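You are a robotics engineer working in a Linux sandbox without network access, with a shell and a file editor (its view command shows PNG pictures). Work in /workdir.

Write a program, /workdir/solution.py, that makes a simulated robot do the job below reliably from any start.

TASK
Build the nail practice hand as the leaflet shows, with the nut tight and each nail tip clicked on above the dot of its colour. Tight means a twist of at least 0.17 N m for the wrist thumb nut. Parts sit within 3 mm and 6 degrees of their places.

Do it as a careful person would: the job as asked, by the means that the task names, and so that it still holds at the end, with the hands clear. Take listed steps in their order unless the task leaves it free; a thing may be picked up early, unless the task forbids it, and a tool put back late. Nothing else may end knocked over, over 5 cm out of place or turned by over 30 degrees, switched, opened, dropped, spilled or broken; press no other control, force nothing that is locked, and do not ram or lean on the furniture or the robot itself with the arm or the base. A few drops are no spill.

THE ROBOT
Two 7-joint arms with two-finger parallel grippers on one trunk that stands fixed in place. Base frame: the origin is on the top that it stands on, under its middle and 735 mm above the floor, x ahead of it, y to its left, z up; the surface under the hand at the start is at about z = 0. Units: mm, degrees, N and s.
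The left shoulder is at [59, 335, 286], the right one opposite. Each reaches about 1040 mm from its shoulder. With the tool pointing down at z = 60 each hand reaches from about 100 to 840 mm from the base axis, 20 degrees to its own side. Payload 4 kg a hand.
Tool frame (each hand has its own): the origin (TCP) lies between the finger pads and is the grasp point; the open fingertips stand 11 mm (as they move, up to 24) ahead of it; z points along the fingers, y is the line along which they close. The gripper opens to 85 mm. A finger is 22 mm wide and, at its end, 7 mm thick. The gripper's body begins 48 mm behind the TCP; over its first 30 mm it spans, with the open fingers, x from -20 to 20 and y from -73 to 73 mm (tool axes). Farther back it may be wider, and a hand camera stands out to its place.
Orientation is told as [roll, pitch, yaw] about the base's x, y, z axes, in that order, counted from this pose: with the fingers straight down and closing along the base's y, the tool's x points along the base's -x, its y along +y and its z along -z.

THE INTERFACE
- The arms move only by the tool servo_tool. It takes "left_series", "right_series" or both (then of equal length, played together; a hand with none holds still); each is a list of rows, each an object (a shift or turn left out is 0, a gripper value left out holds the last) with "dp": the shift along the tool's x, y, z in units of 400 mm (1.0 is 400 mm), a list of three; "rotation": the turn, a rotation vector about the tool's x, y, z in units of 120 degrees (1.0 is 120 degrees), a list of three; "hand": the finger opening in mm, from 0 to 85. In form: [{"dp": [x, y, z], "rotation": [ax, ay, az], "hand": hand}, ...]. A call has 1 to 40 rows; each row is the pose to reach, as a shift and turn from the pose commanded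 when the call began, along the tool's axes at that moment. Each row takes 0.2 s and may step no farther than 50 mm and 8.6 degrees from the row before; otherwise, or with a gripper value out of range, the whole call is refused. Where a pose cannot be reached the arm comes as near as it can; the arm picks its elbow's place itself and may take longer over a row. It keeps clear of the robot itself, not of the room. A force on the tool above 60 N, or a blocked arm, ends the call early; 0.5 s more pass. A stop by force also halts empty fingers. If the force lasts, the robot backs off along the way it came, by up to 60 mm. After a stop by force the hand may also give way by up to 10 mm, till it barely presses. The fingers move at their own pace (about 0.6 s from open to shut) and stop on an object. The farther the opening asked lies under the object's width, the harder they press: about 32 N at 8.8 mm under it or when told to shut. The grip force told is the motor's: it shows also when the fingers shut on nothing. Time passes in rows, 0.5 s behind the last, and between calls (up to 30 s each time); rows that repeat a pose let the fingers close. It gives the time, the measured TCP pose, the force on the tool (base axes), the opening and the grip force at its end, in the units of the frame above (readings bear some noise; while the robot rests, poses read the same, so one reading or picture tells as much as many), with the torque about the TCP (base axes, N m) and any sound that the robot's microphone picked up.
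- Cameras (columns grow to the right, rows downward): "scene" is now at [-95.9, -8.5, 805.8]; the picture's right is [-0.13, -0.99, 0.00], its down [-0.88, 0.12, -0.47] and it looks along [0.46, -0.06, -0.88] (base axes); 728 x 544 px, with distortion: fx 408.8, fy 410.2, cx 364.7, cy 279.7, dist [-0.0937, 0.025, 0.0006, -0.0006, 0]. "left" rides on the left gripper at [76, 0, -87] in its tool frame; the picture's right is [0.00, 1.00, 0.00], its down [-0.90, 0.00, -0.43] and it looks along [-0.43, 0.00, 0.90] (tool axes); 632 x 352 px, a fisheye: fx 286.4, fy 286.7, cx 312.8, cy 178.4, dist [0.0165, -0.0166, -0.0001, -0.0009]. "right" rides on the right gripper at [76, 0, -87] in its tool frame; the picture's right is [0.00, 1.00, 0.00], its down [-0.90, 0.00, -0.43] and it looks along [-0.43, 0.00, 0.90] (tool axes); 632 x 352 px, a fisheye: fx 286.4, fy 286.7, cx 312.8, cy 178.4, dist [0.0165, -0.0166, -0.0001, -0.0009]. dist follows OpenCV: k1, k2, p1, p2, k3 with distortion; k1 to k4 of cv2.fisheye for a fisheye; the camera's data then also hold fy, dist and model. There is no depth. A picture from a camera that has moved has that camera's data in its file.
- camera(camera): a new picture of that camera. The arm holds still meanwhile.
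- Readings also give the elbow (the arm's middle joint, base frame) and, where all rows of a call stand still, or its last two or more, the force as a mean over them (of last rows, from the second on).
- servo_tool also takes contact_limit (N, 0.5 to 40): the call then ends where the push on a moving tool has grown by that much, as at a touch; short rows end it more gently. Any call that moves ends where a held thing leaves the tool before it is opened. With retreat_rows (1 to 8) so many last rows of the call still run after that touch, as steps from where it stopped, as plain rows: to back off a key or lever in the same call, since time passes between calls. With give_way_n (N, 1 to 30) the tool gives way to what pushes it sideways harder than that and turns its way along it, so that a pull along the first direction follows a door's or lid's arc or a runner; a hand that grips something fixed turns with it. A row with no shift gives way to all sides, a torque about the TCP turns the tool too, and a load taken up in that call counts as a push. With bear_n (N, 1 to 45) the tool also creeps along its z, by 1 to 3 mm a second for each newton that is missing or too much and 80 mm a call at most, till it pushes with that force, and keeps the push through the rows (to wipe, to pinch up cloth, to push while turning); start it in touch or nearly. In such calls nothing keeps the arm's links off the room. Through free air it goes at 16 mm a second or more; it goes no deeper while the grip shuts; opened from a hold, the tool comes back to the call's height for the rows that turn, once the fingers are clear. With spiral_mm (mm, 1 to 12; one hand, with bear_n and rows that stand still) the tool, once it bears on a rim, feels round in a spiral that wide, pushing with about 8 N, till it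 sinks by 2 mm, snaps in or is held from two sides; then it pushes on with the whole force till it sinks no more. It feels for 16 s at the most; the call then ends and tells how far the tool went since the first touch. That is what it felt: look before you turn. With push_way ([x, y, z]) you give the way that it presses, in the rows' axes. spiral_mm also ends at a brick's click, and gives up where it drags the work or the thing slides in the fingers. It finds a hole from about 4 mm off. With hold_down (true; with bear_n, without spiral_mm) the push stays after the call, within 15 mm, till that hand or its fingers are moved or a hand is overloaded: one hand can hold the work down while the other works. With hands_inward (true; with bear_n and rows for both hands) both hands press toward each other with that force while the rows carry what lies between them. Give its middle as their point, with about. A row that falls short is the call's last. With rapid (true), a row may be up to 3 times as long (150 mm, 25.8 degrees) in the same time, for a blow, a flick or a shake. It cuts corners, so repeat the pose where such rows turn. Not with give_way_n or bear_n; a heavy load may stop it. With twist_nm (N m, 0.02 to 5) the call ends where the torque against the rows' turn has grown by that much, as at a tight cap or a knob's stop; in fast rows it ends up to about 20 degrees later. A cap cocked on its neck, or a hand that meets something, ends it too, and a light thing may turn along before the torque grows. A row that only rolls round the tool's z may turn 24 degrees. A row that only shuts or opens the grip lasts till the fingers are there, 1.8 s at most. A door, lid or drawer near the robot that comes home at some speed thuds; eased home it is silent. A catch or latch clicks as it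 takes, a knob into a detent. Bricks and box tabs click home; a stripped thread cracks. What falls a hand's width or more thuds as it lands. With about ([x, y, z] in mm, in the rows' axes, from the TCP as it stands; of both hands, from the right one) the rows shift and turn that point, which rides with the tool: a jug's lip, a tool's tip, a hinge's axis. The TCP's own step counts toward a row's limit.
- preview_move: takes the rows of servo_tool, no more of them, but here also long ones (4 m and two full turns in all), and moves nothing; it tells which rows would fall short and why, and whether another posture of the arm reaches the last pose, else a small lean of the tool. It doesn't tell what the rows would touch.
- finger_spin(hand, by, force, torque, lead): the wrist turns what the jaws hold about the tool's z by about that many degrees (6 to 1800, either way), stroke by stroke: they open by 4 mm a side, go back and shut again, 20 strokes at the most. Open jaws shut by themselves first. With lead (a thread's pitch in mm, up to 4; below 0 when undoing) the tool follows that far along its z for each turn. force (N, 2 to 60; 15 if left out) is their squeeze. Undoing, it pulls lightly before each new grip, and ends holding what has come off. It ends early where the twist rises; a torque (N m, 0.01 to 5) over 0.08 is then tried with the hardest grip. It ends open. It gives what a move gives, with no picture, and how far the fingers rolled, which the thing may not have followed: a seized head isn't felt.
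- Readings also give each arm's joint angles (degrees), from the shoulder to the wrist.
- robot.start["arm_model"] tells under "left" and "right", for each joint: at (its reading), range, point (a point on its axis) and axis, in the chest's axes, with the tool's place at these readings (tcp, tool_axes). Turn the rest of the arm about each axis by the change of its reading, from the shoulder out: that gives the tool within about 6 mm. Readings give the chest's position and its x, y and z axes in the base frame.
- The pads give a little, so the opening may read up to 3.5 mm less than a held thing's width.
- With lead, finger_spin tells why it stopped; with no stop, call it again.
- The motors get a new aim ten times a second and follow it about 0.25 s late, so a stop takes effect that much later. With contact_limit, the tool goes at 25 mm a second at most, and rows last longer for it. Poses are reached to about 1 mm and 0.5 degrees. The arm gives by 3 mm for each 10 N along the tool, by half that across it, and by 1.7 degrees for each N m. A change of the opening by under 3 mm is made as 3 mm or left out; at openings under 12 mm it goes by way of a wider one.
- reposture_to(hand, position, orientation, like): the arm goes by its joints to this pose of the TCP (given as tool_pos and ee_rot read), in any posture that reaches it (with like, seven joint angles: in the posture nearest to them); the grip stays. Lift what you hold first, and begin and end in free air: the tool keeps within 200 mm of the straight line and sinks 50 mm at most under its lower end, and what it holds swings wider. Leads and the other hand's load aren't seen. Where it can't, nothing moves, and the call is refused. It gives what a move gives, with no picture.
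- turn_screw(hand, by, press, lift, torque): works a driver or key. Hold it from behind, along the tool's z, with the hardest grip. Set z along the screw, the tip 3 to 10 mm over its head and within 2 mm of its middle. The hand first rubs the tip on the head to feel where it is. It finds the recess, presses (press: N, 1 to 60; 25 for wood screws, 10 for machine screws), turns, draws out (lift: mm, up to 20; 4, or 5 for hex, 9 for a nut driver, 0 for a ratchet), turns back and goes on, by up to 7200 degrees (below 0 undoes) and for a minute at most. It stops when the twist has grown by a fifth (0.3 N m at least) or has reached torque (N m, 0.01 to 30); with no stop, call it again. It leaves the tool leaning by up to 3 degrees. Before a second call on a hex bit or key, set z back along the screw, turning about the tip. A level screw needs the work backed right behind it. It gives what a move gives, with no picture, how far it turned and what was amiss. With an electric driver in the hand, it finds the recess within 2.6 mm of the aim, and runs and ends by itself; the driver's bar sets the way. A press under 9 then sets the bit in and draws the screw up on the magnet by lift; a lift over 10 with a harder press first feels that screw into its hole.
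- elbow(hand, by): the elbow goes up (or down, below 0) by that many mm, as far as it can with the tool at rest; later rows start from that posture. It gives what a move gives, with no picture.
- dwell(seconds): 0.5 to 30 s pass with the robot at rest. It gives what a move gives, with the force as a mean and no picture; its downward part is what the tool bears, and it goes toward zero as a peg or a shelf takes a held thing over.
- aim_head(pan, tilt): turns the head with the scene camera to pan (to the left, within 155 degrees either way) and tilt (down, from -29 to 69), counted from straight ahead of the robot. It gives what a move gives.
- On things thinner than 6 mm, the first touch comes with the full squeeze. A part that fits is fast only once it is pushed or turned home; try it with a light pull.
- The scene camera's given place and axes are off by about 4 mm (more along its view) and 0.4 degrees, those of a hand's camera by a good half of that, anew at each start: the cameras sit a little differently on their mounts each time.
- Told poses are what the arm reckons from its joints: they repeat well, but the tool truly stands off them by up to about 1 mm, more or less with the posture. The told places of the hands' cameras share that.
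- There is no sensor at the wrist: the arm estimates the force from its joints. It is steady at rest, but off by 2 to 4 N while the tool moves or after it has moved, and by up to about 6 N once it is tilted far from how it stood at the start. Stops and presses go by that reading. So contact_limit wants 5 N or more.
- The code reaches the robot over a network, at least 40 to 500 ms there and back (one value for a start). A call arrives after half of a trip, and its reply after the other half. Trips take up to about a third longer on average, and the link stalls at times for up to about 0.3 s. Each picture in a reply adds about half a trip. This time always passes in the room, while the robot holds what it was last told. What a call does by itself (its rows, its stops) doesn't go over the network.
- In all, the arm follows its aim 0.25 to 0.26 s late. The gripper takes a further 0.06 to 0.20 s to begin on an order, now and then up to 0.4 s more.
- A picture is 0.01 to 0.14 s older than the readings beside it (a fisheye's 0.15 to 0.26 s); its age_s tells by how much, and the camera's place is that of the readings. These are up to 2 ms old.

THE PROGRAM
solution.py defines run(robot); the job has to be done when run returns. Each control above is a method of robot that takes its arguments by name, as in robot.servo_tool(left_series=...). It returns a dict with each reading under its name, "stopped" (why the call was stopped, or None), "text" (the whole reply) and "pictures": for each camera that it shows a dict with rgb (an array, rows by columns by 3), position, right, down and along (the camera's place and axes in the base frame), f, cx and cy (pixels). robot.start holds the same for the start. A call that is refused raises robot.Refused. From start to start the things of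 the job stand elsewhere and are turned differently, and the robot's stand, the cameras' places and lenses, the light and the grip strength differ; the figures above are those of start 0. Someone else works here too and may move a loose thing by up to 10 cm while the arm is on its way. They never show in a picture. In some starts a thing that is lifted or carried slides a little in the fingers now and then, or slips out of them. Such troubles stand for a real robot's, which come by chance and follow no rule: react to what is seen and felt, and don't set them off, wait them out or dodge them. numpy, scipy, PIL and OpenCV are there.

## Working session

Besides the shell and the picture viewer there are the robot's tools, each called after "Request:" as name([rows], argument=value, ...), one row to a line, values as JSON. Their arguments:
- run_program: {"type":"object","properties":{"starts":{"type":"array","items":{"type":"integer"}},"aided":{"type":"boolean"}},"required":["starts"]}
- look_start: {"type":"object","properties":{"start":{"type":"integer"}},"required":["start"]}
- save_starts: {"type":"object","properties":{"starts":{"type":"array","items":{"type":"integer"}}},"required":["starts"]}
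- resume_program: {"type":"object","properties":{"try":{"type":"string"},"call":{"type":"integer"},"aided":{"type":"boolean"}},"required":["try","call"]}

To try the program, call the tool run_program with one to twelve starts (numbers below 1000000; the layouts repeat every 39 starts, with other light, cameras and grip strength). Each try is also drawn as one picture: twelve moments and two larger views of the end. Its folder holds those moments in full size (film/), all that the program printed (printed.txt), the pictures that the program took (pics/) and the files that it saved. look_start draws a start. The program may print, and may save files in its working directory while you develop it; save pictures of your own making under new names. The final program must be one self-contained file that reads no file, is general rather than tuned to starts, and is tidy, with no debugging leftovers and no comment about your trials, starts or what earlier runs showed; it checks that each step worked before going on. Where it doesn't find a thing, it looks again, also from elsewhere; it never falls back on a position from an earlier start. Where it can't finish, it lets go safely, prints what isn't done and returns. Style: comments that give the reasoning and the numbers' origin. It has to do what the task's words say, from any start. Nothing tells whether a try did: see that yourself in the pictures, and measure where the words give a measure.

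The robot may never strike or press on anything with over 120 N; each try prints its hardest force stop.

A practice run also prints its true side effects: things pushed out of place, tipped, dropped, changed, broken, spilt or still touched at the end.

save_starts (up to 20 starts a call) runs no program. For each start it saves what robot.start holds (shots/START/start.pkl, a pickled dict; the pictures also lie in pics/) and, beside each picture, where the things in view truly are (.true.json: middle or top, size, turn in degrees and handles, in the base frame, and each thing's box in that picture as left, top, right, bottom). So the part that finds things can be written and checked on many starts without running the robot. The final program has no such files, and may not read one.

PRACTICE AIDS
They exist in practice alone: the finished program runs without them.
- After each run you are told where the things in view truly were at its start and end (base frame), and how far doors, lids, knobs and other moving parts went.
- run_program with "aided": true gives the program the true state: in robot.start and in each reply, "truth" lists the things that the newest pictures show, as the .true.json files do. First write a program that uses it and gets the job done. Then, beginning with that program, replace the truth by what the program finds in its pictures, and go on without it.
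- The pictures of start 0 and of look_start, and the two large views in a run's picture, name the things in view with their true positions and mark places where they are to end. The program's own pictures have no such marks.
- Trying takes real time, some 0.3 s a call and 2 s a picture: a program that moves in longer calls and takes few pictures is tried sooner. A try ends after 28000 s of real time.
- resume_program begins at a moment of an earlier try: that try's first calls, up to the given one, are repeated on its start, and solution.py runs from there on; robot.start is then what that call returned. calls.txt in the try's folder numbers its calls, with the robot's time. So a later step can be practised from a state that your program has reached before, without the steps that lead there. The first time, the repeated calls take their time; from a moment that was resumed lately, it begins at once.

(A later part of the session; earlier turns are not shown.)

```bash
cd /workdir; cat src/50_cell.py src/60_grips.py src/65_plan.py
```

```text
# --------------------------------------------------------------------------
# What is known about the table
# --------------------------------------------------------------------------
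class Cell:
    def __init__(self, robot):
        self.robot, self.readings = robot, robot.start
        self.arms = [Arm(self, side) for side in SIDES]
        self.leaflet = self.rest = self.bounds = None
        self.trays, self.loose, self.stock_taken = [], [], False
        self.seats, self.built = [], []
        self.mirages = []  # sightings that a close look or the jaws have not borne out
        self.last_seen = {}  # where each kind of part went missing
        self.astray = set()  # kinds of which a part may have fallen: it can lie any way up, and on top of anything
        self.taken_from = None  # where the part in hand was lying
        self.snaps = 0
        self.upset = False  # something has gone wrong, so things may not be where they were

    def call(self, name, **arguments):
        try:
            self.readings = getattr(self.robot, name)(**arguments)
        except self.robot.Refused as refusal:
            raise Trouble(f"{name} was refused: {refusal}") from None
        self.snaps += bool(re.search("heard:.*snap", self.readings["text"]))
        return self.readings

    def forget(self, part, mirage=False):
        self.loose.remove(part)
        self.last_seen[part.kind] = part.pose.p
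        self.mirages += [part] * mirage

    def is_mirage(self, part):
        """One wrong sighting may have been a true one that was moved since; two at one place are not."""
        return sum(each.kind == part.kind and not differ(each.pose, part.pose, 5, 180) for each in self.mirages) >= 2

    def wanted(self):
        """How many parts of each kind are still to go on."""
        return Counter(KIT) - Counter(seat.kind for seat in self.built)

    def other_than(self, arm):
        return self.arms[arm is self.arms[0]]

    def things(self, but=None):
        """(pose, solids) of all that lies on the table."""
        things = [(tray.pose, SHAPES["rim"]) for tray in self.trays]
        things += [(part.pose, SHAPES[part.kind]) for part in self.loose if part is not but]
        things += [(self.rest * part.pose, SHAPES[part.kind]) for part in self.built if part is not but]
        return things if but == "rest" else things + [(self.rest, SHAPES["rest"])]

    def ground(self, point):
        if outside(self.rest, REST_SIZE, point) < 0:
            return REST_TOP
        return TRAY_FLOOR if any(outside(tray.pose, TRAY_SIZE, point) < 0 for tray in self.trays) else 0.0

    def mark_bounds(self):
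        """Furniture stands round the table. The room near the kit and the shoulders is known to be free."""
        slabs = [self.rest] + [tray.pose for tray in self.trays]
        corners = [pose.out(prism(oblong(0, 0, *TRAY_SIZE)[::5], 0, 0)) for pose in slabs]
        spots = [circle(*p, 220, 8) for p in np.vstack(corners + [part.pose.p for part in self.loose])]
        spots += [circle(*shoulder_of(side), 90, 8) for side in SIDES]
        self.bounds = ConvexHull(np.vstack(spots)[:, :2]).equations

    def beyond_bounds(self, points):
        return (points[..., :2] @ self.bounds[:, :2].T + self.bounds[:, 2]).max(-1)

    def is_open(self, points, margin):
        """For each point, whether it lies over open table."""
        points = points * (1, 1, 0) + UP
        distances = [solid.distance(points) for solid in SHAPES["robot"]]
        distances.append(SHAPES["leaflet"][0].distance(self.leaflet.into(points)))
        return (np.min(distances, 0) > margin) & (self.beyond_bounds(points) < -40)

    def distance_to_room(self, points, side):
        """For the arm's bulk: table, walls, the head's mast, the other arm's post, leaflet and furniture."""
        distances = [points[:, 2] + 8, SIDE_LIMIT - np.abs(points[:, 1]), post_distance(points, (0, 0), 53, 62),
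                     box_distance(points, (-60, -28, 60), (79, 28, 114)),
                     box_distance(points, (-150, -25, 100), (15, 25, 900)),
                     post_distance(points, shoulder_of(side)[:2] * (1, -1), 70, 400)]
        if self.leaflet is not None:
            distances.append(SHAPES["leaflet"][0].distance(self.leaflet.into(points)))
        if self.bounds is not None:
            distances.append(np.maximum(-self.beyond_bounds(points), points[:, 2] - FURNITURE_TOP))
        return np.min(distances, 0)

    def distance_to_work(self, points):
        """From the room that the finished hand and its nut take up."""
        if self.rest is None:
            return np.full(len(points), np.inf)
        palm, stud = (self.rest * PALM_ON_REST).out([(0, 0, 0), (*PIN_HOLES[1], 0)])[:, :2]
        return np.minimum(post_distance(points, palm, 60, REST_TOP + BLOCK_TOP + BACK_TOP),
                          post_distance(points, stud, 13, STUD_TOP + 3))

    def passing_height(self, point):
        """Jaws and load travel at least so high: over the loose parts, and near the rest over its stud."""
        away = 0 if self.rest is None else outside(self.rest, REST_SIZE, point)
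        return 6 + np.interp(away, [80, 160], [STUD_TOP, TRAY_FLOOR + PEG_TOP])

    def gap(self, points, but=None):
        """The least distance of the points from anything on the table, up to 10 mm."""
        least = 10.0
        for pose, solids in self.things(but):
            local = pose.into(points)
            low, high = local.min(0) - least, local.max(0) + least
            for solid in solids:
                if solid.planes is not None and (solid.low < high).all() and (solid.high > low).all():
                    least = min(least, solid.distance(local).min())
        return least

    def photo(self, arm):
        data = self.robot.camera(camera=arm.side)["pictures"][arm.side]
        arm.glare += 0.2 * ((data["rgb"][:230, 100:-100, 1] >= 250).mean() - arm.glare)  # the part above the jaws
        blinds = [(each.pose, jaw_solids(each.opening)) for each in self.arms]
        blinds += [(self.leaflet, SHAPES["leaflet"]), (flat(0, 0, 0), SHAPES["robot"])]
        return Picture(data, arm.mount, blinds + ([(arm.pose * arm.held.pose, SHAPES[arm.held.kind])] if arm.held else []))

    def two_views(self, arm, hover, points, opening=None):
        """Pictures from straight above the points and then from `hover`: together they also tell heights."""
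        heading, middle = toward(heading_and_lean(hover)[0]), points.mean(0)
        over = middle + heading * max(((points - middle) @ heading).max() - 18, 0)  # the picture ends soon on that side
        pictures = []
        for share, lift in itertools.product((1.0, 0.5), (0, 35)):
            above = hover.shifted(share * (over - hover.out(CAMERA_ON_TOOL)) * (1, 1, 0)).raised(lift)
            above = above.raised(max(self.passing_height(above.p) - arm.lowest(above, opening or arm.opening), 0))
            if np.isfinite(arm.discomfort(above, opening or arm.opening)) and self.reach(arm, above, opening):
                pictures.append(self.photo(arm))
                break
        self.go(arm, hover, opening)
        return pictures + [self.photo(arm)]

    def masked(self, pictures, point, but):
        """The pictures without what the things round the point hide."""
        near = [(pose, solids) for pose, solids in self.things(but) if np.linalg.norm(pose.p - point) < 260]
        return [picture.behind(near) for picture in pictures]

    def measure(self, pictures, part, guess, spread, reach, **options):
        return fit(self.masked(pictures, guess.p, part), SHAPES[part.kind], guess, spread, reach, **options)

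    def reach(self, arm, tool, opening=None):
        """Travel, with the other arm out of the way. Gives whether the arm got there."""
        self.other_than(arm).park()
        for _ in range(2):
            if arm.is_twisted:
                arm.park()
            arrived = arm.travel(tool, opening)
            if not arm.is_twisted:
                break
        return arrived

    def go(self, arm, tool, opening=None):
        if not self.reach(arm, tool, opening):
            arm.setbacks.append(tool.R)
            raise Trouble(f"the {arm.side} arm finds no way to {tool.p.round()}")

    def viewpoint(self, arm, point, distance, headings):
        """(cost, tool pose) that shows the point from as straight above as the arm manages."""
        best = np.inf, None
        for heading, slant, off_tool in itertools.product(headings, (0, 15, -15, 30, 45, 55), (12, 25)):
            # The line of sight slants out from the vertical, and lies `off_tool` degrees off the tool's z.
            tool = tool_pose((0, 0, 0), heading, slant + off_tool)
            sight = np.sin(np.radians(slant)) * toward(heading) - np.cos(np.radians(slant)) * UP
            tool = tool.shifted(point - distance * sight - tool.out(CAMERA_ON_TOOL))
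            cost = abs(slant) / 5 + abs(wrap(heading - heading_and_lean(arm.aim)[0])) / 120
            if cost < best[0] and arm.lowest(tool, WIDE_OPEN) > self.passing_height(tool.p) + 10:
                best = min(best, (cost + arm.discomfort(tool), tool), key=lambda pair: pair[0])
        return best

    def look_at(self, point, distance):
        """A picture of the point by the arm that gets there more easily; None if neither does."""
        views = [(arm, *self.viewpoint(arm, point, distance, range(0, 360, 30))) for arm in self.arms]
        arm, _, tool = min(views, key=lambda view: view[1] + np.linalg.norm(view[0].pose.p - point) / 250)
        return self.photo(arm) if tool and self.reach(arm, tool, WIDE_OPEN) else None

    def check_rest(self, pictures):
        """Measure the rest. A view that shows little of it only confirms its place."""
        pictures = self.masked(pictures, self.rest.p, "rest")
        found = fit(pictures, SHAPES["rest"], self.rest, level_spread(3, 1.0, 1.5), reach=5)
        if found.match < 0.75:
            found = best_of([found, fit_near(pictures, SHAPES["rest"], self.rest)])
        print("  rest", show(found.pose), f"{found.match:.2f} {found.seen:.2f}", tru("practice hand rest", self.rest.p))  # DEV
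        if found.match < 0.5:
            raise Trouble("the rest is not where it was")
        if found.match > 0.75 or differ(found.pose, self.rest, 5, 2):
            self.rest = levelled(found.pose, 0)
        return found

    def confirm_rest(self, pictures):
        """The rest's pose as these pictures have it, provided that the plans made for it still hold."""
        before, found = self.rest, self.check_rest(pictures)
        if differ(self.rest, before, 12, 5):
            raise Trouble("the rest has been moved")
        return found.pose


# --------------------------------------------------------------------------
# Ways to hold the parts: pinched, pressed from above to slide them, or clamped between both hands
# --------------------------------------------------------------------------
@dataclass(eq=False)
class Hold:
    arm: Arm
    tool: Pose  # in the part's frame
    width: float  # between the jaws
    cost: float
    mounts: bool = True  # else it is good only for setting the part down elsewhere


@dataclass
class Pinch:
    spot: tuple  # between the jaws, in the part's frame
    across: float  # direction in which the jaws close
    width: float
    low: float  # the jaws touch from this height over the part's underside ...
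    high: float  # ... up to this one
    lean: float  # the most that the tool may lean
    cost: float = 0.0

    def tool(self, heading, lean):
        """The tool in the part's frame, with the touching piece of the pads centred on the spot."""
        tool = tool_pose((0, 0, 0), self.across + heading, lean)
        pad = tool.out([(x, 0, fingertip_reach(self.width) - z) for x in range(-11, 12, 2) for z in range(0, 30, 2)])
        rise = self.low - pad[:, 2].min()
        middle = pad[pad[:, 2] + rise <= self.high].mean(0)
        return tool.shifted((self.spot[0] - middle[0], self.spot[1] - middle[1], rise))


def waist_of(kind):
    """Where a finger is highest and has room for the jaws: between the palm and the cradle."""
    return 0.0, ring_of(kind)[1] - 0.45 * FINGER_SIZES[kind][0]


# The higher pinches clear a tray's rim. The back has none: it is wider than the jaws open,
# and they squeeze it out where it tapers.
PINCHES = {
    "palm": [Pinch((-10.4, -16.0), 0, 75.5, LEDGE + 2, BLOCK_TOP, 30)],  # the block, in front of the thumb's peg
    "back": [],
    "nut": [Pinch((0, 0), across, 24.5, low, 14.0, 60, low - 3) for across in range(0, 180, 30) for low in (3.0, 6.5)],
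    **{kind: [Pinch(waist_of(kind), 0, width, 3.0, 13.0, 40), Pinch(waist_of(kind), 0, width, 6.5, 13.0, 20, 4)]
       for kind, (_, width) in FINGER_SIZES.items()},
    **{kind: [Pinch((0, 1.0), 0, 14.3, 0.7, 5.0, 40)] for kind in TIPS},
}
# Spot on the top, opening of the jaws (wide apart they also turn the part), most lean.
PRESSES = {
    "palm": ((-8, 14, BLOCK_TOP), 56.0, 60), "back": ((0, -3, BACK_TOP), 70.0, 60), "nut": ((0, 0, 14.0), 0.0, 60),
    **{kind: ((*waist_of(kind), 16.0), 0.0, 40) for kind in FINGER_SIZES},
    **{kind: ((0, 0, 8.0), 0.0, 40) for kind in TIPS},
}
# Direction, and offset from the middle, of the lines along which the back has opposite sides within 10 degrees.
CLAMP_LINES = [(0, 0), (170, 0), (160, 0), (110, -3), (100, 0), (90, 3), (80, 6), (70, 8), (60, 12)]
CLAMP_OPENING, CLAMP_PLAY = 16.0, 7.0
# (lean toward the back, roll along its edge): with more, a jaw's corner would ride over the 12 mm edge.
CLAMP_SLANTS = [(lean, side * roll) for lean, rolls in ((0, (8, 14, 20)), (5, (14,)), (10, (8,)), (15, (4,)))
                for roll in rolls for side in (1, -1)] + [(0, 0), (10, 0), (20, 0)]
LEANS = (0, 10, -10, 20, -20, 30, -30, 40, 50, 58)


def pinches(cell, kind):
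    """The nut is spun about the tool's own axis, and a tip pushed straight home: a leaning hold won't mount them."""
    most = 0 if kind == "nut" else 20 if kind in TIPS else 90
    return [Hold(arm, pinch.tool(heading, lean), pinch.width, pinch.cost + abs(lean) / 5, abs(lean) <= most)
            for pinch in PINCHES[kind] for heading in (90, -90) for lean in LEANS if abs(lean) <= pinch.lean
            for arm in cell.arms]


def turning_pinches(cell, part):
    """Holds on an overturned finger or tip, leaning as far as the gripper's bulk allows."""
    pinch, ways = replace(PINCHES[part.kind][0], high=points_of(part.kind)[:, 2].max()), [(90, 65), (-90, 65)]
    if abs(part.roll) < 135:  # on its side it is taken by the very end, so that it can fall clear of the lower jaw
        spot = 3 * -np.sign(part.roll), FINGER_SIZES[part.kind][0] / 2
        pinch, ways = replace(pinch, spot=spot, width=RING_TOP), [(-90, 45), (-90, 65)]
    return [Hold(arm, pinch.tool(*way), pinch.width, 0.0) for way in ways for arm in cell.arms]


def presses(cell, kind):
    spot, opening, most = PRESSES[kind]
    holds = []
    for heading, lean in itertools.product(range(0, 360, 15), [lean for lean in LEANS if abs(lean) <= most]):
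        tool = tool_pose((0, 0, 0), heading, lean)
        jaws = tool.out(jaw_points(opening))
        touch = jaws[jaws[:, 2] < jaws[:, 2].min() + 0.1].mean(0)
        holds += [Hold(arm, tool.shifted(spot - touch), opening, abs(lean) / 5) for arm in cell.arms]
    return holds


def clamps(arm, direction, offset):
    """Holds on one edge of the back: both jaws of a hand touch it with their sides, like a V block."""
    sides, out = ConvexHull(HAND_OUTLINE).equations, toward(direction)
    ahead = sides[sides[:, :2] @ out[:2] > 1e-6]
    starts = [(0, -3, 0) + (offset + way * (CLAMP_OPENING + JAW_THICK) / 2) * toward(direction + 90) for way in (-1, 1)]
    ends = np.array([p - out * np.max((ahead[:, :2] @ p[:2] + ahead[:, 2]) / (ahead[:, :2] @ out[:2])) for p in starts])
    normal, holds = bearing(ends[1] - ends[0]) - 90, []
    for (lean, roll), camera_in in itertools.product(CLAMP_SLANTS, (True, False)):
        tool = tool_pose((0, 0, 0), normal + 180, lean) if camera_in else tool_pose((0, 0, 0), normal, -lean)
        tool = tool.nudged(np.r_[0, 0, 0, roll * toward(normal)])
        jaws = tool.out(jaw_points(CLAMP_OPENING))
        touch = tool.out((-JAW_WIDTH / 2 * (-1) ** camera_in, 0, fingertip_reach(CLAMP_OPENING)))
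        shift = (ends.mean(0) - touch) * (1, 1, 0) + (1.0 - jaws[:, 2].min()) * UP
        holds.append(Hold(arm, tool.shifted(shift), CLAMP_OPENING, lean / 10 + abs(roll) / 4, camera_in))
    return holds


def jaw_gap(cell, part, tool, width, play):
    """Between other things and the jaws, from `play` wider than their hold to closed on it."""
    points = tool.out(np.vstack([jaw_points(min(width + play, WIDE_OPEN)), jaw_points(width)]))
    balls, below = gripper_balls(width)[2:], np.vstack([circle(0, 0, -0.8, 0.6, 6), -UP])
    body = (tool.out(balls[:, :3])[:, None] + balls[:, 3:, None] * below).reshape(-1, 3)
    # The body comes down among the parts only where the tool leans far; its balls are some 3 mm too large.
    return cell.gap(np.vstack([points, body[body[:, 2] < 30] + 3 * UP]), but=part)


def usable(cell, part, pose, holds, play=6.0, margin=1.0):
    """The holds that an arm can take or leave with the part at this pose, easiest first."""
    found = []
    for hold in holds:
        tool, opening = pose * hold.tool, min(hold.width + 2 * play, WIDE_OPEN)
        cost = hold.arm.discomfort(tool, opening)
        if np.isfinite(cost):
            cost = max(cost, hold.arm.discomfort(tool.raised(45), opening))
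        if np.isfinite(cost) and jaw_gap(cell, part, tool, hold.width, play) > margin:
            found.append(replace(hold, cost=hold.cost + cost))
    return sorted(found, key=lambda hold: hold.cost)


# --------------------------------------------------------------------------
# Planning: how a part gets to its seat, and where it has to lie first if it can't go straight there
# --------------------------------------------------------------------------
CARRY_HEIGHT = STUD_TOP + 8  # of a part's underside over the rest
SPARE = 4.0  # more margin asked of a place that a part is moved to, since it won't get there exactly


@dataclass
class Move:
    how: str  # "mount", "carry", "turn" or "slide"
    part: Part
    holds: list
    goal: Pose = None


def effort(start, goal):
    """Of moving a part about, in the units of an arm's discomfort."""
    return np.linalg.norm(goal.p - start.p) / 30 + abs(wrap(goal.yaw - start.yaw)) / 20


def cheapest(start, poses, cost_of, enough=12):
    """The best of the `enough` nearest poses that have a finite cost, or None."""
    costs = ((effort(start, pose) + cost_of(pose), pose) for pose in sorted(poses, key=lambda p: effort(start, p)))
    found = itertools.islice((pair for pair in costs if np.isfinite(pair[0])), enough)
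    return min(found, key=lambda pair: pair[0], default=(np.inf, None))[1]


def carry_poses(start, seat):
    """Of the back, from where it lies to over its seat."""
    lifted, over = (pose.raised(CARRY_HEIGHT - pose.p[2]) for pose in (start, seat))
    return [lifted] + between(lifted, over, 40.0)


def clamp_pairs(cell, part, seat):
    """(lead, mate) for all the ways that both hands fit round the back on its seat. The lead's camera is over it."""
    balls, pairs = gripper_balls(CLAMP_OPENING), []
    for (direction, offset), arms in itertools.product(CLAMP_LINES, (cell.arms, cell.arms[::-1])):
        ends = clamps(arms[0], direction, offset), clamps(arms[1], direction + 180, -offset)
        ends = [[(hold, np.c_[hold.tool.out(balls[:, :3]), balls[:, 3]])
                 for hold in usable(cell, part, seat.raised(6), holds, play=0)] for holds in ends]
        pairs += [(a, b) if a.mounts else (b, a) for (a, a_balls), (b, b_balls) in itertools.product(*ends)
                  if (a.mounts or b.mounts) and balls_gap(a_balls, b_balls) > 8]
    return pairs


def both_reach(pose, lead, mate):
    tool = pose * mate.tool
    if np.isinf(mate.arm.discomfort(tool, mate.width)):
        return False
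    beside = mate.arm.bulk(tool, best_posture(mate.arm.side, tool)[2], mate.width)
    return np.isfinite(lead.arm.discomfort(pose * lead.tool, lead.width, beside=beside))


class Errand:
    """The ways to bring one loose part to its seat (a pose in the rest's frame)."""

    def __init__(self, cell, part, seat):
        self.cell, self.part, self.seat, self.outline = cell, part, cell.rest * seat, footprint(part.kind)
        self.pinches = pinches(cell, part.kind)
        self.mounting = usable(cell, part, self.seat, [hold for hold in self.pinches if hold.mounts], margin=0.3)
        if part.overturned:  # then it has to be turned over first, and not to reach its seat
            self.mounting = turning_pinches(cell, part)
        self.pairs = clamp_pairs(cell, part, self.seat) if part.kind == "back" else []
        self.wrists = np.array([[wrist_of(hold.tool) for hold in pair] for pair in self.pairs])
        self.shoulders = np.array([[shoulder_of(hold.arm.side) for hold in pair] for pair in self.pairs])
        self.pair_costs = np.array([lead.cost + mate.cost for lead, mate in self.pairs])

    def next_move(self, margin):
        """What to do next, with the jaws `margin` clear of other things; None if there is no way."""
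        holds = self.direct(self.part.pose, margin)[1]
        if holds and self.part.overturned:
            return Move("turn", self.part, holds)
        if holds and (self.pairs or not self.part.askew):  # askew, its place between the jaws would be too uncertain
            return Move("mount", self.part, holds)
        return self.stopover(margin) or self.slide(margin + SPARE) or self.slide(margin + 1)

    def direct(self, pose, margin):
        """(cost, holds) for taking the part from this pose straight to its seat."""
        if self.pairs:
            return self.two_handed(pose, margin)
        holds = usable(self.cell, self.part, pose, self.mounting, margin=margin)[:1]
        return (holds[0].cost if holds else np.inf), holds

    def two_handed(self, pose, margin):
        spans = np.linalg.norm(pose.out(self.wrists) - self.shoulders, axis=-1).max(1)
        costs = np.where(spans < FARTHEST - 2 * margin, self.pair_costs + np.maximum(spans - 680, 0) / 6, np.inf)
        fits = functools.cache(lambda hold: usable(self.cell, self.part, pose, [hold], 0, margin + 3))
        ready = (k for k in np.argsort(costs)[:np.isfinite(costs).sum()] if all(map(fits, self.pairs[k])))
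        for k in itertools.islice(ready, 40):
            if all(both_reach(step, *self.pairs[k]) for step in [pose, self.seat] + carry_poses(pose, self.seat)):
                return costs[k], list(self.pairs[k])
        return np.inf, []

    def room(self, pose):
        return self.cell.gap(pose.out(self.outline), but=self.part)

    def stopover(self, margin, away_from=None):
        """Set the part down in a tray so that it can go straight on from there."""
        cell, part = self.cell, self.part
        holds = usable(cell, part, part.pose, self.pinches, margin=margin)[:8]

        def holds_at(pose):
            return usable(cell, part, pose, holds, play=12, margin=margin + SPARE)

        def cost_of(pose):
            found = self.room(pose) > 6 and holds_at(pose)
            return found[0].cost + self.direct(pose, margin + SPARE)[0] if found else np.inf

        spots = [tray.pose * flat(x, y, TRAY_FLOOR, yaw) for tray in cell.trays
                 for x in range(-90, 91, 30) for y in range(-75, 76, 30) for yaw in range(0, 360, 30)]
        spots = [spot for spot in spots if away_from is None or np.linalg.norm(spot.p - away_from) > 280]
        goal = holds and cheapest(part.pose, spots, cost_of, enough=40)
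        return Move("carry", part, holds_at(goal)[:1], goal) if goal else None

    def slide(self, margin):
        """Slide the part in a straight line toward the nearest pose that it can be taken from."""
        cell, part, start, large = self.cell, self.part, self.part.pose, self.part.kind in LARGE
        least = min(self.room(start) - 0.5, 3.0)

        def cost_of(pose):
            if cell.ground(pose.p) != cell.ground(start.p) or self.room(pose) < 3:
                return np.inf
            if large:
                cost = self.direct(pose, margin)[0]
            else:  # a stopover can follow
                cost = min((hold.cost for hold in usable(cell, part, pose, self.pinches, 10, margin)), default=np.inf)
            free = np.isfinite(cost) and all(self.room(step) > least for step in between(start, pose, 8.0, 6.0))
            return cost if free else np.inf

        shifts, turns = (range(-208, 209, 13), range(-150, 151, 15)) if large else (range(-60, 61, 6), [0])
        goal = cheapest(start, [start.nudged(np.array([x, y, 0, 0, 0, turn]))
                                for x in shifts for y in shifts for turn in turns if x or y or turn], cost_of)
        if goal is None:
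            return None
        # No one press may reach all the way; then take the one that gets farthest.
        holds, move = usable(cell, part, start, presses(cell, part.kind), play=0, margin=0.5), None
        steps = between(start, goal, 10.0, 5.0)
        for step in steps:
            holds = [replace(hold, cost=hold.cost + cost / len(steps)) for hold in holds
                     if np.isfinite(cost := hold.arm.discomfort(step * hold.tool, hold.width))]
            if holds:
                move = Move("slide", part, [min(holds, key=lambda hold: hold.cost)], step)
        return move
```

```bash
cd /workdir; cat src/70_skills.py
```

```text
# --------------------------------------------------------------------------
# Handling the loose parts
# --------------------------------------------------------------------------
HOVER = 40.0  # over a hold: the pads clear the parts, and the camera still sees them large


def measure_lying(cell, part, pictures):
    """Measure a loose part from close by; what turns out to be something else is struck off the list."""
    guess = levelled(part.pose, cell.ground(part.pose.p))
    pictures = cell.masked(pictures, guess.p, part)
    found = fit_lying(pictures, part.kind, guess)
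    if part.kind in TIPS and part.either_way:
        turned = fit_lying(pictures, part.kind, levelled(found.pose, guess.p[2]) * HALF_TURN)
        print(f"  ways {merit(found):.3f} {merit(turned):.3f}")  # DEV
        found = turned if merit(turned) > merit(found) + 0.02 else found
    print("  located", part.kind, show(found.pose), f"{found.match:.2f} {found.seen:.2f} {found.scatter:.2f}", tru(part.kind, part.pose.p))  # DEV
    if found.match < least_match(part.kind, 0) - 0.15:
        cell.forget(part, mirage=True)
        raise Outdated(f"the {part.kind} is not where it was")
    part.pose = flat(*found.pose.p, guess.yaw if part.kind == "nut" else found.pose.yaw)  # the nut is round
    part.score = found.match
    clear = [picture for picture in pictures if picture.shows(part.pose.out(footprint(part.kind))).all()]
    if part.kind in TIPS and clear:
        gaps = colour_gaps(tip_colour(clear[0], part.pose))
        likeliest = min((kind for kind in TIPS if kind in cell.wanted()), key=gaps.get)
        print("  colour", {k: round(float(v), 1) for k, v in gaps.items() if v < 2})  # DEV
        if gaps[likeliest] < gaps[part.kind] - 0.5:
            part.kind = likeliest
            raise Outdated(f"seen from close by, this is the {likeliest}")
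        was_overturned, lying = part.overturned, levelled(part.pose, guess.p[2])
        part.roll = 180 * any(shows_socket(picture, part.kind, lying) for picture in clear)
        if part.overturned:
            part.pose = lying
        if part.overturned != was_overturned:
            raise Outdated(f"the {part.kind} lies the other way up")


def measure_askew(cell, part, pictures):
    guess = rolled(part.pose, part.roll) if part.kind in FINGER_SIZES else part.pose
    lean = 0.05 if part.kind in TIPS else 2.0
    found = fit(pictures, SHAPES[part.kind], guess, [3, 3, 2, lean, lean, 4], reach=4)
    print("  askew", part.kind, guess.step_to(found.pose), f"{found.match:.2f} {found.seen:.2f}", tru(part.kind, part.pose.p))  # DEV
    if found.match < LEAST_ASKEW - 0.1:
        cell.forget(part, mirage=True)
        raise Outdated(f"the {part.kind} is not where it was")
    part.lie_askew(found.pose)


def locate(cell, part, hold, opening):
    """Measure a loose part and what lies round it, and end hovering over the hold."""
    planned = part.pose
    pictures = cell.two_views(hold.arm, (planned * hold.tool).raised(HOVER), planned.out(points_of(part.kind)), opening)
    take_stock(cell, pictures[0], but=part)
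    (measure_askew if part.askew else measure_lying)(cell, part, pictures)
    if differ(planned, part.pose, 4, 8):
        raise Outdated(f"the {part.kind} lies otherwise than planned for")


def lower(arm, goal, limit=8.0):
    """Go down to the goal till something is met. Gives the height left to go."""
    if arm.aim.p[2] - goal.p[2] > 22:
        arm.line(goal.raised(16), contact_limit=limit + 6, step=20.0)
    if arm.pose.p[2] - goal.p[2] < 22:
        arm.line(goal, step=4.0, rest=1, contact_limit=limit)
    return arm.pose.p[2] - goal.p[2]


def withdraw(arm, height=HOVER):
    arm.line(arm.pose.raised(height), rest=1, step=15.0)


def roomy_opening(cell, part, pose, hold):
    """As wide as the things round the part allow."""
    play = next((play for play in (14, 10) if jaw_gap(cell, part, pose * hold.tool, hold.width, play) > 1.5), 6)
    return min(hold.width + play, WIDE_OPEN)


def grasp(cell, part, hold):
    """Close the jaws on a loose part, measure how it sits between them, and lift it."""
    arm = hold.arm
    arm.follow([arm.aim] * 3, opening=max(hold.width - 15, 0), pressing=True)  # 9 mm under it gives the full grip
    if abs(arm.opening - hold.width) > 2.5:
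        cell.forget(part, mirage=True)
        raise Trouble(f"the jaws closed to {arm.opening} mm on the {part.kind}")
    if not part.overturned:  # closing shifts and turns the part only toward the middle between the jaws
        found = cell.measure([cell.photo(arm)], part, part.pose, [0.5, 2, 0.05, 0.05, 0.05, 4], 3, axes=turn_z(arm.pose.yaw))
        print("  gripped", arm.opening, arm.reading("gripper_force"), part.pose.step_to(found.pose), f"{found.match:.2f}")  # DEV
        part.pose = found.pose
    cell.forget(part)
    arm.held, arm.grip, part.pose = part, arm.opening, arm.pose.inverse() * part.pose
    arm.line(arm.aim.raised(HOVER), step=12.0)


def pick(cell, part, hold):
    """Take a part from where it lies."""
    arm = hold.arm
    locate(cell, part, hold, roomy_opening(cell, part, part.pose, hold))
    if not usable(cell, part, part.pose, [hold], margin=0.2):
        raise Outdated(f"there is no room for the jaws beside the {part.kind}")
    arm.set_jaws(roomy_opening(cell, part, part.pose, hold))
    tool = part.pose * hold.tool
    if lower(arm, tool) > 1.5:
        raise Trouble(f"the jaws don't get down beside the {part.kind}")
    print("  at grip", tool.step_to(arm.pose), arm.force)  # DEV
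    if part.kind in TIPS:  # pictures tell its height to a millimetre only, a touch on the ground to a third of that
        arm.line(tool.raised(-3.5), step=2.0, rest=1, pressing=True)
        rise = (arm.lowest(arm.pose, arm.opening) - part.pose.p[2]) * UP
        print("  ground", rise[2].round(1), arm.force, round(part.pose.p[2], 1))  # DEV
        part.pose = part.pose.shifted(rise)
        arm.line(tool.shifted(rise), rest=2, pressing=True)
    cell.taken_from = part.pose
    grasp(cell, part, hold)


def in_hand(arm, picture):
    """Measure the held part anew: it may have slid along the pads, or swung between them. Gives the match."""
    part, solids = arm.held, SHAPES[arm.held.kind]
    picture, guess, axes = picture.without(solids), arm.pose * part.pose, turn_z(arm.pose.yaw)
    # A tip shifts by a millimetre or so as it is lifted, and is too small for a picture to tell its height and pitch.
    creep, swing = (2.0, 0.1) if part.kind in TIPS else (0.4, 1.0)
    found = fit([picture], solids, guess, [creep, 0.6, 0.2 * swing, 0.5, swing, 1], reach=2, axes=axes)
    slid = fit([picture], solids, guess, [5, 1, 2 * swing, 1, 8 * swing, 2], reach=8, axes=axes)
    slid = fit([picture], solids, slid.pose, [2, 1, swing, 1, 4 * swing, 1], reach=2.5, axes=axes)
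    for f in (found, slid): d = guess.step_to(f.pose); print("  in hand", d[:3] @ axes, d[3:] @ axes, f"{f.match:.2f} {f.seen:.2f} {f.scatter:.2f}", show(f.pose), tru(part.kind, guess.p))  # DEV
    if slid.match > found.match + 0.12:
        found = slid
    part.pose = arm.pose.inverse() * found.pose
    return found.match


def let_go(arm, play):
    """Take off any push, then open the jaws a little. Gives the part, with its pose in the base frame."""
    part, tool = arm.held, arm.pose
    if np.linalg.norm(arm.aim.p - tool.p) > 2:
        arm.line(tool, rest=1, pressing=True)
    arm.held, part.pose = None, tool * part.pose
    arm.follow([tool] * 3, opening=min(arm.grip + play, WIDE_OPEN), pressing=True)
    return part


def put_down(cell, arm, pose):
    cell.go(arm, pose.raised(HOVER) * arm.held.pose.inverse())
    if not arm.held.overturned:
        in_hand(arm, cell.photo(arm))
    lower(arm, pose.raised(-1.5) * arm.held.pose.inverse(), limit=6.0)
    part = let_go(arm, 8.0)
    part.pose = levelled(part.pose, pose.p[2])
    cell.loose.append(part)
    withdraw(arm)


def turn_over(cell, arm):
    """Stand the held part on its end in a tray, 25 degrees toward its underside, and let it topple."""
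    part = arm.held
    length, held = np.ptp(points_of(part.kind)[:, 1]), rolled(part.pose, part.roll)
    way = -np.sign(held.R[2, 1])  # along the part's y: the end that points away from the gripper goes down
    standing = flat(0, 0, 0).nudged(np.array([0, 0, 0, 65 * way, 0, 0])) * held.inverse()
    standing = standing.raised(TRAY_FLOOR + 3 - arm.lowest(standing, arm.grip))
    landing = footprint(part.kind) + (0, 0.3 * length * way, TRAY_FLOOR)

    def cost_of(spot):
        tool = spot * standing
        if cell.gap(spot.out(landing)) < 9 or jaw_gap(cell, None, tool, arm.grip, length) < 1:
            return np.inf
        return max(arm.discomfort(tool), arm.discomfort(tool.raised(HOVER))) + np.linalg.norm(tool.p - arm.pose.p) / 30

    spot = min((tray.pose * flat(x, y, 0, yaw) for tray in cell.trays
                for x in range(-80, 81, 40) for y in (-60, 0, 60) for yaw in range(0, 360, 30)), key=cost_of)
    if np.isinf(cost_of(spot)):
        raise Trouble(f"there is no room to turn the {part.kind} over")
    cell.go(arm, (spot * standing).raised(HOVER))
    lower(arm, spot * standing)
    let_go(arm, length)
    cell.last_seen[part.kind] = spot.p
    withdraw(arm)


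def push(cell, arm, unloaded, force, most=np.inf):
    """Push straight down till the force is reached, a snap is heard, or the tool has sunk by `most`."""
    snaps, start = cell.snaps, arm.pose
    for _ in range(14):
        load = arm.force - unloaded
        if cell.snaps > snaps or load[2] > force - 2 or start.p[2] - arm.pose.p[2] > most:
            break
        # The arm gives 3.3 N a mm at most. It also bends sideways under load, which would jam a fit if not followed.
        shift = np.r_[0.2 * load[:2], -np.clip((force - load[2]) / 3.3, 1.5, 4)]
        arm.line(arm.aim.shifted(shift), step=1.5, rest=2, pressing=True)
        print("  push", arm.pose.p, arm.force - unloaded, cell.snaps - snaps)  # DEV


def slide(cell, part, hold, goal):
    """Slide a part by pressing on it: the pads hold on it better than it does on the ground."""
    arm = hold.arm
    locate(cell, part, hold, hold.width)
    start, top, goal = part.pose, part.pose * hold.tool, levelled(goal, part.pose.p[2])
    if lower(arm, top.raised(3)) > 2:
        raise Trouble(f"the jaws meet something over the {part.kind}")
    unloaded = arm.force
    arm.line(top.raised(-3 if part.kind in TIPS else -4), step=2.0, rest=2, pressing=True)  # the arm gives: some 5 N
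    path = between(start, goal, 6.0, 2.0)
    if part.kind in LARGE:
        push(cell, arm, unloaded, 12.0)  # so that its own weight adds little to its friction
        if abs(wrap(goal.yaw - start.yaw)) > 0.3 * np.linalg.norm(goal.p - start.p):
            # On the spot the ground resists a turn more than the pads can, but hardly while the part goes in circles.
            path = [pose.shifted(np.clip(cell.gap(pose.out(footprint(part.kind)), but=part) - 2, 0, 7) * toward(45 * k))
                    for k, pose in enumerate(path)]
    print("  pressed", top.step_to(arm.pose), arm.force - unloaded)  # DEV
    pressed = start.inverse() * arm.aim
    rows = [pose * pressed for pose in path + [goal] * 3]
    for k in range(0, len(rows), 40):
        if arm.follow(rows[k:k + 40], pressing=True):
            break
    print("  slid", start.step_to(goal), arm.force - unloaded)  # DEV
    withdraw(arm)
    part.pose = goal
    cell.forget(part)  # it may have lagged behind
    glance(cell, goal.p, 220)
    print("  now", show(goal), tru(part.kind, goal.p))  # DEV


class Clamp:
    """The back between both hands. `frame` is the pose that they are told to hold it at."""

    def __init__(self, cell, part, holds):
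        self.cell, self.part, self.holds, self.frame = cell, part, holds, part.pose
        self.arms = [hold.arm for hold in holds]
        middles = [hold.tool.out((0, 0, fingertip_reach(hold.width))) * (1, 1, 0) for hold in holds]
        inward = (middles[1] - middles[0]) / np.linalg.norm(middles[1] - middles[0])
        self.inward, self.gap = [inward, -inward], CLAMP_PLAY
        self.unloaded = None  # the force readings before the hands close in

    def tools(self, frame, gap):
        return [frame * hold.tool.shifted(-gap * way) for hold, way in zip(self.holds, self.inward)]

    def move(self, frame, gap=None, step=12.0, **options):
        frames = between(self.frame, frame, step, 3.0)
        stages = list(zip(frames, np.linspace(self.gap, self.gap if gap is None else gap, len(frames) + 1)[1:]))
        for k in range(0, len(stages), 30):
            self.frame, self.gap = stages[k:k + 30][-1]
            rows = [self.tools(*stage) for stage in stages[k:k + 30]] + [self.tools(self.frame, self.gap)] * 3
            series = {f"{arm.side}_series": arm.rows(poses) for arm, poses in zip(self.arms, zip(*rows))}
            stopped = self.cell.call("servo_tool", **series, **options)["stopped"]
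            for arm, tool in zip(self.arms, rows[-1]):
                arm.aim = arm.pose if stopped else tool
            if stopped:
                raise Trouble(f"the hands were stopped round the back: {stopped}")
        print("  clamp", show(frame), round(self.gap, 1), *[(arm.aim.step_to(arm.pose), arm.force) for arm in self.arms])  # DEV

    def squeeze(self):
        return np.mean([(unloaded - arm.force) @ (self.frame.R @ way)
                        for arm, unloaded, way in zip(self.arms, self.unloaded, self.inward)])

    def take(self):
        (lead, mate), cell, part = self.arms, self.cell, self.part
        locate(cell, part, self.holds[0], CLAMP_OPENING)
        if not all(usable(cell, part, part.pose, [hold], play=0, margin=2.0) for hold in self.holds):
            raise Outdated("there is no room for the jaws beside the back")
        self.frame = part.pose.raised(HOVER)
        near, far = self.tools(self.frame, self.gap)
        lead.line(near)
        if not mate.travel(self.tools(self.frame.raised(25), 30.0)[1], CLAMP_OPENING):
            raise Trouble(f"the {mate.side} arm finds no way to the back")
        mate.line(far)
        self.move(part.pose.raised(14))
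        self.move(part.pose, step=4.0, contact_limit=10)
        self.unloaded = [arm.force for arm in self.arms]
        for gap in (-3.0, -6.0, -8.0, -10.0):  # the arms give by about half a millimetre a newton
            self.move(self.frame, gap=gap)
            print("  squeeze", round(self.squeeze(), 1))  # DEV
            if self.squeeze() > 13:
                break
        found = cell.measure([cell.photo(lead)], part, part.pose, level_spread(2, height=0.05, turn=3), reach=4)
        print("  clamped", part.pose.step_to(found.pose), f"{found.match:.2f} {found.seen:.2f}")  # DEV
        if self.squeeze() < 6 or found.match < 0.45:
            self.open()
            raise Trouble("the hands get no hold of the back")
        cell.forget(part)
        lead.held, lead.grip, part.pose = part, 0.0, lead.pose.inverse() * found.pose

    def carry(self, goal):
        """To over the goal, by way of the carrying height."""
        path = carry_poses(self.frame, goal)
        self.move(path[0])
        self.sight()
        self.move(path[-1])

    def sight(self):
        """(true pose of the back, picture)."""
        lead, solids = self.arms[0], SHAPES["back"]
        picture, guess = self.cell.photo(lead), lead.pose * self.part.pose
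        found = fit([picture.without(solids)], solids, guess, [2, 2, 2, 2, 2, 2], reach=5)
        print("  back", guess.step_to(found.pose), f"{found.match:.2f} {found.seen:.2f} squeeze {self.squeeze():.0f}", show(found.pose), tru("back", found.pose.p))  # DEV
        if found.match < 0.4 or found.pose.tilt > 12:
            raise Trouble("the back has slipped between the hands")
        self.part.pose = lead.pose.inverse() * found.pose
        return found.pose, picture

    def put_back(self, place):
        path = carry_poses(self.frame, place)
        try:
            for pose in (path[0], path[-1], place.raised(3)):
                self.move(pose)
        finally:
            self.open()

    def open(self):
        self.arms[0].held = None
        self.move(self.frame, gap=CLAMP_PLAY)
        self.move(self.frame.raised(50))
```

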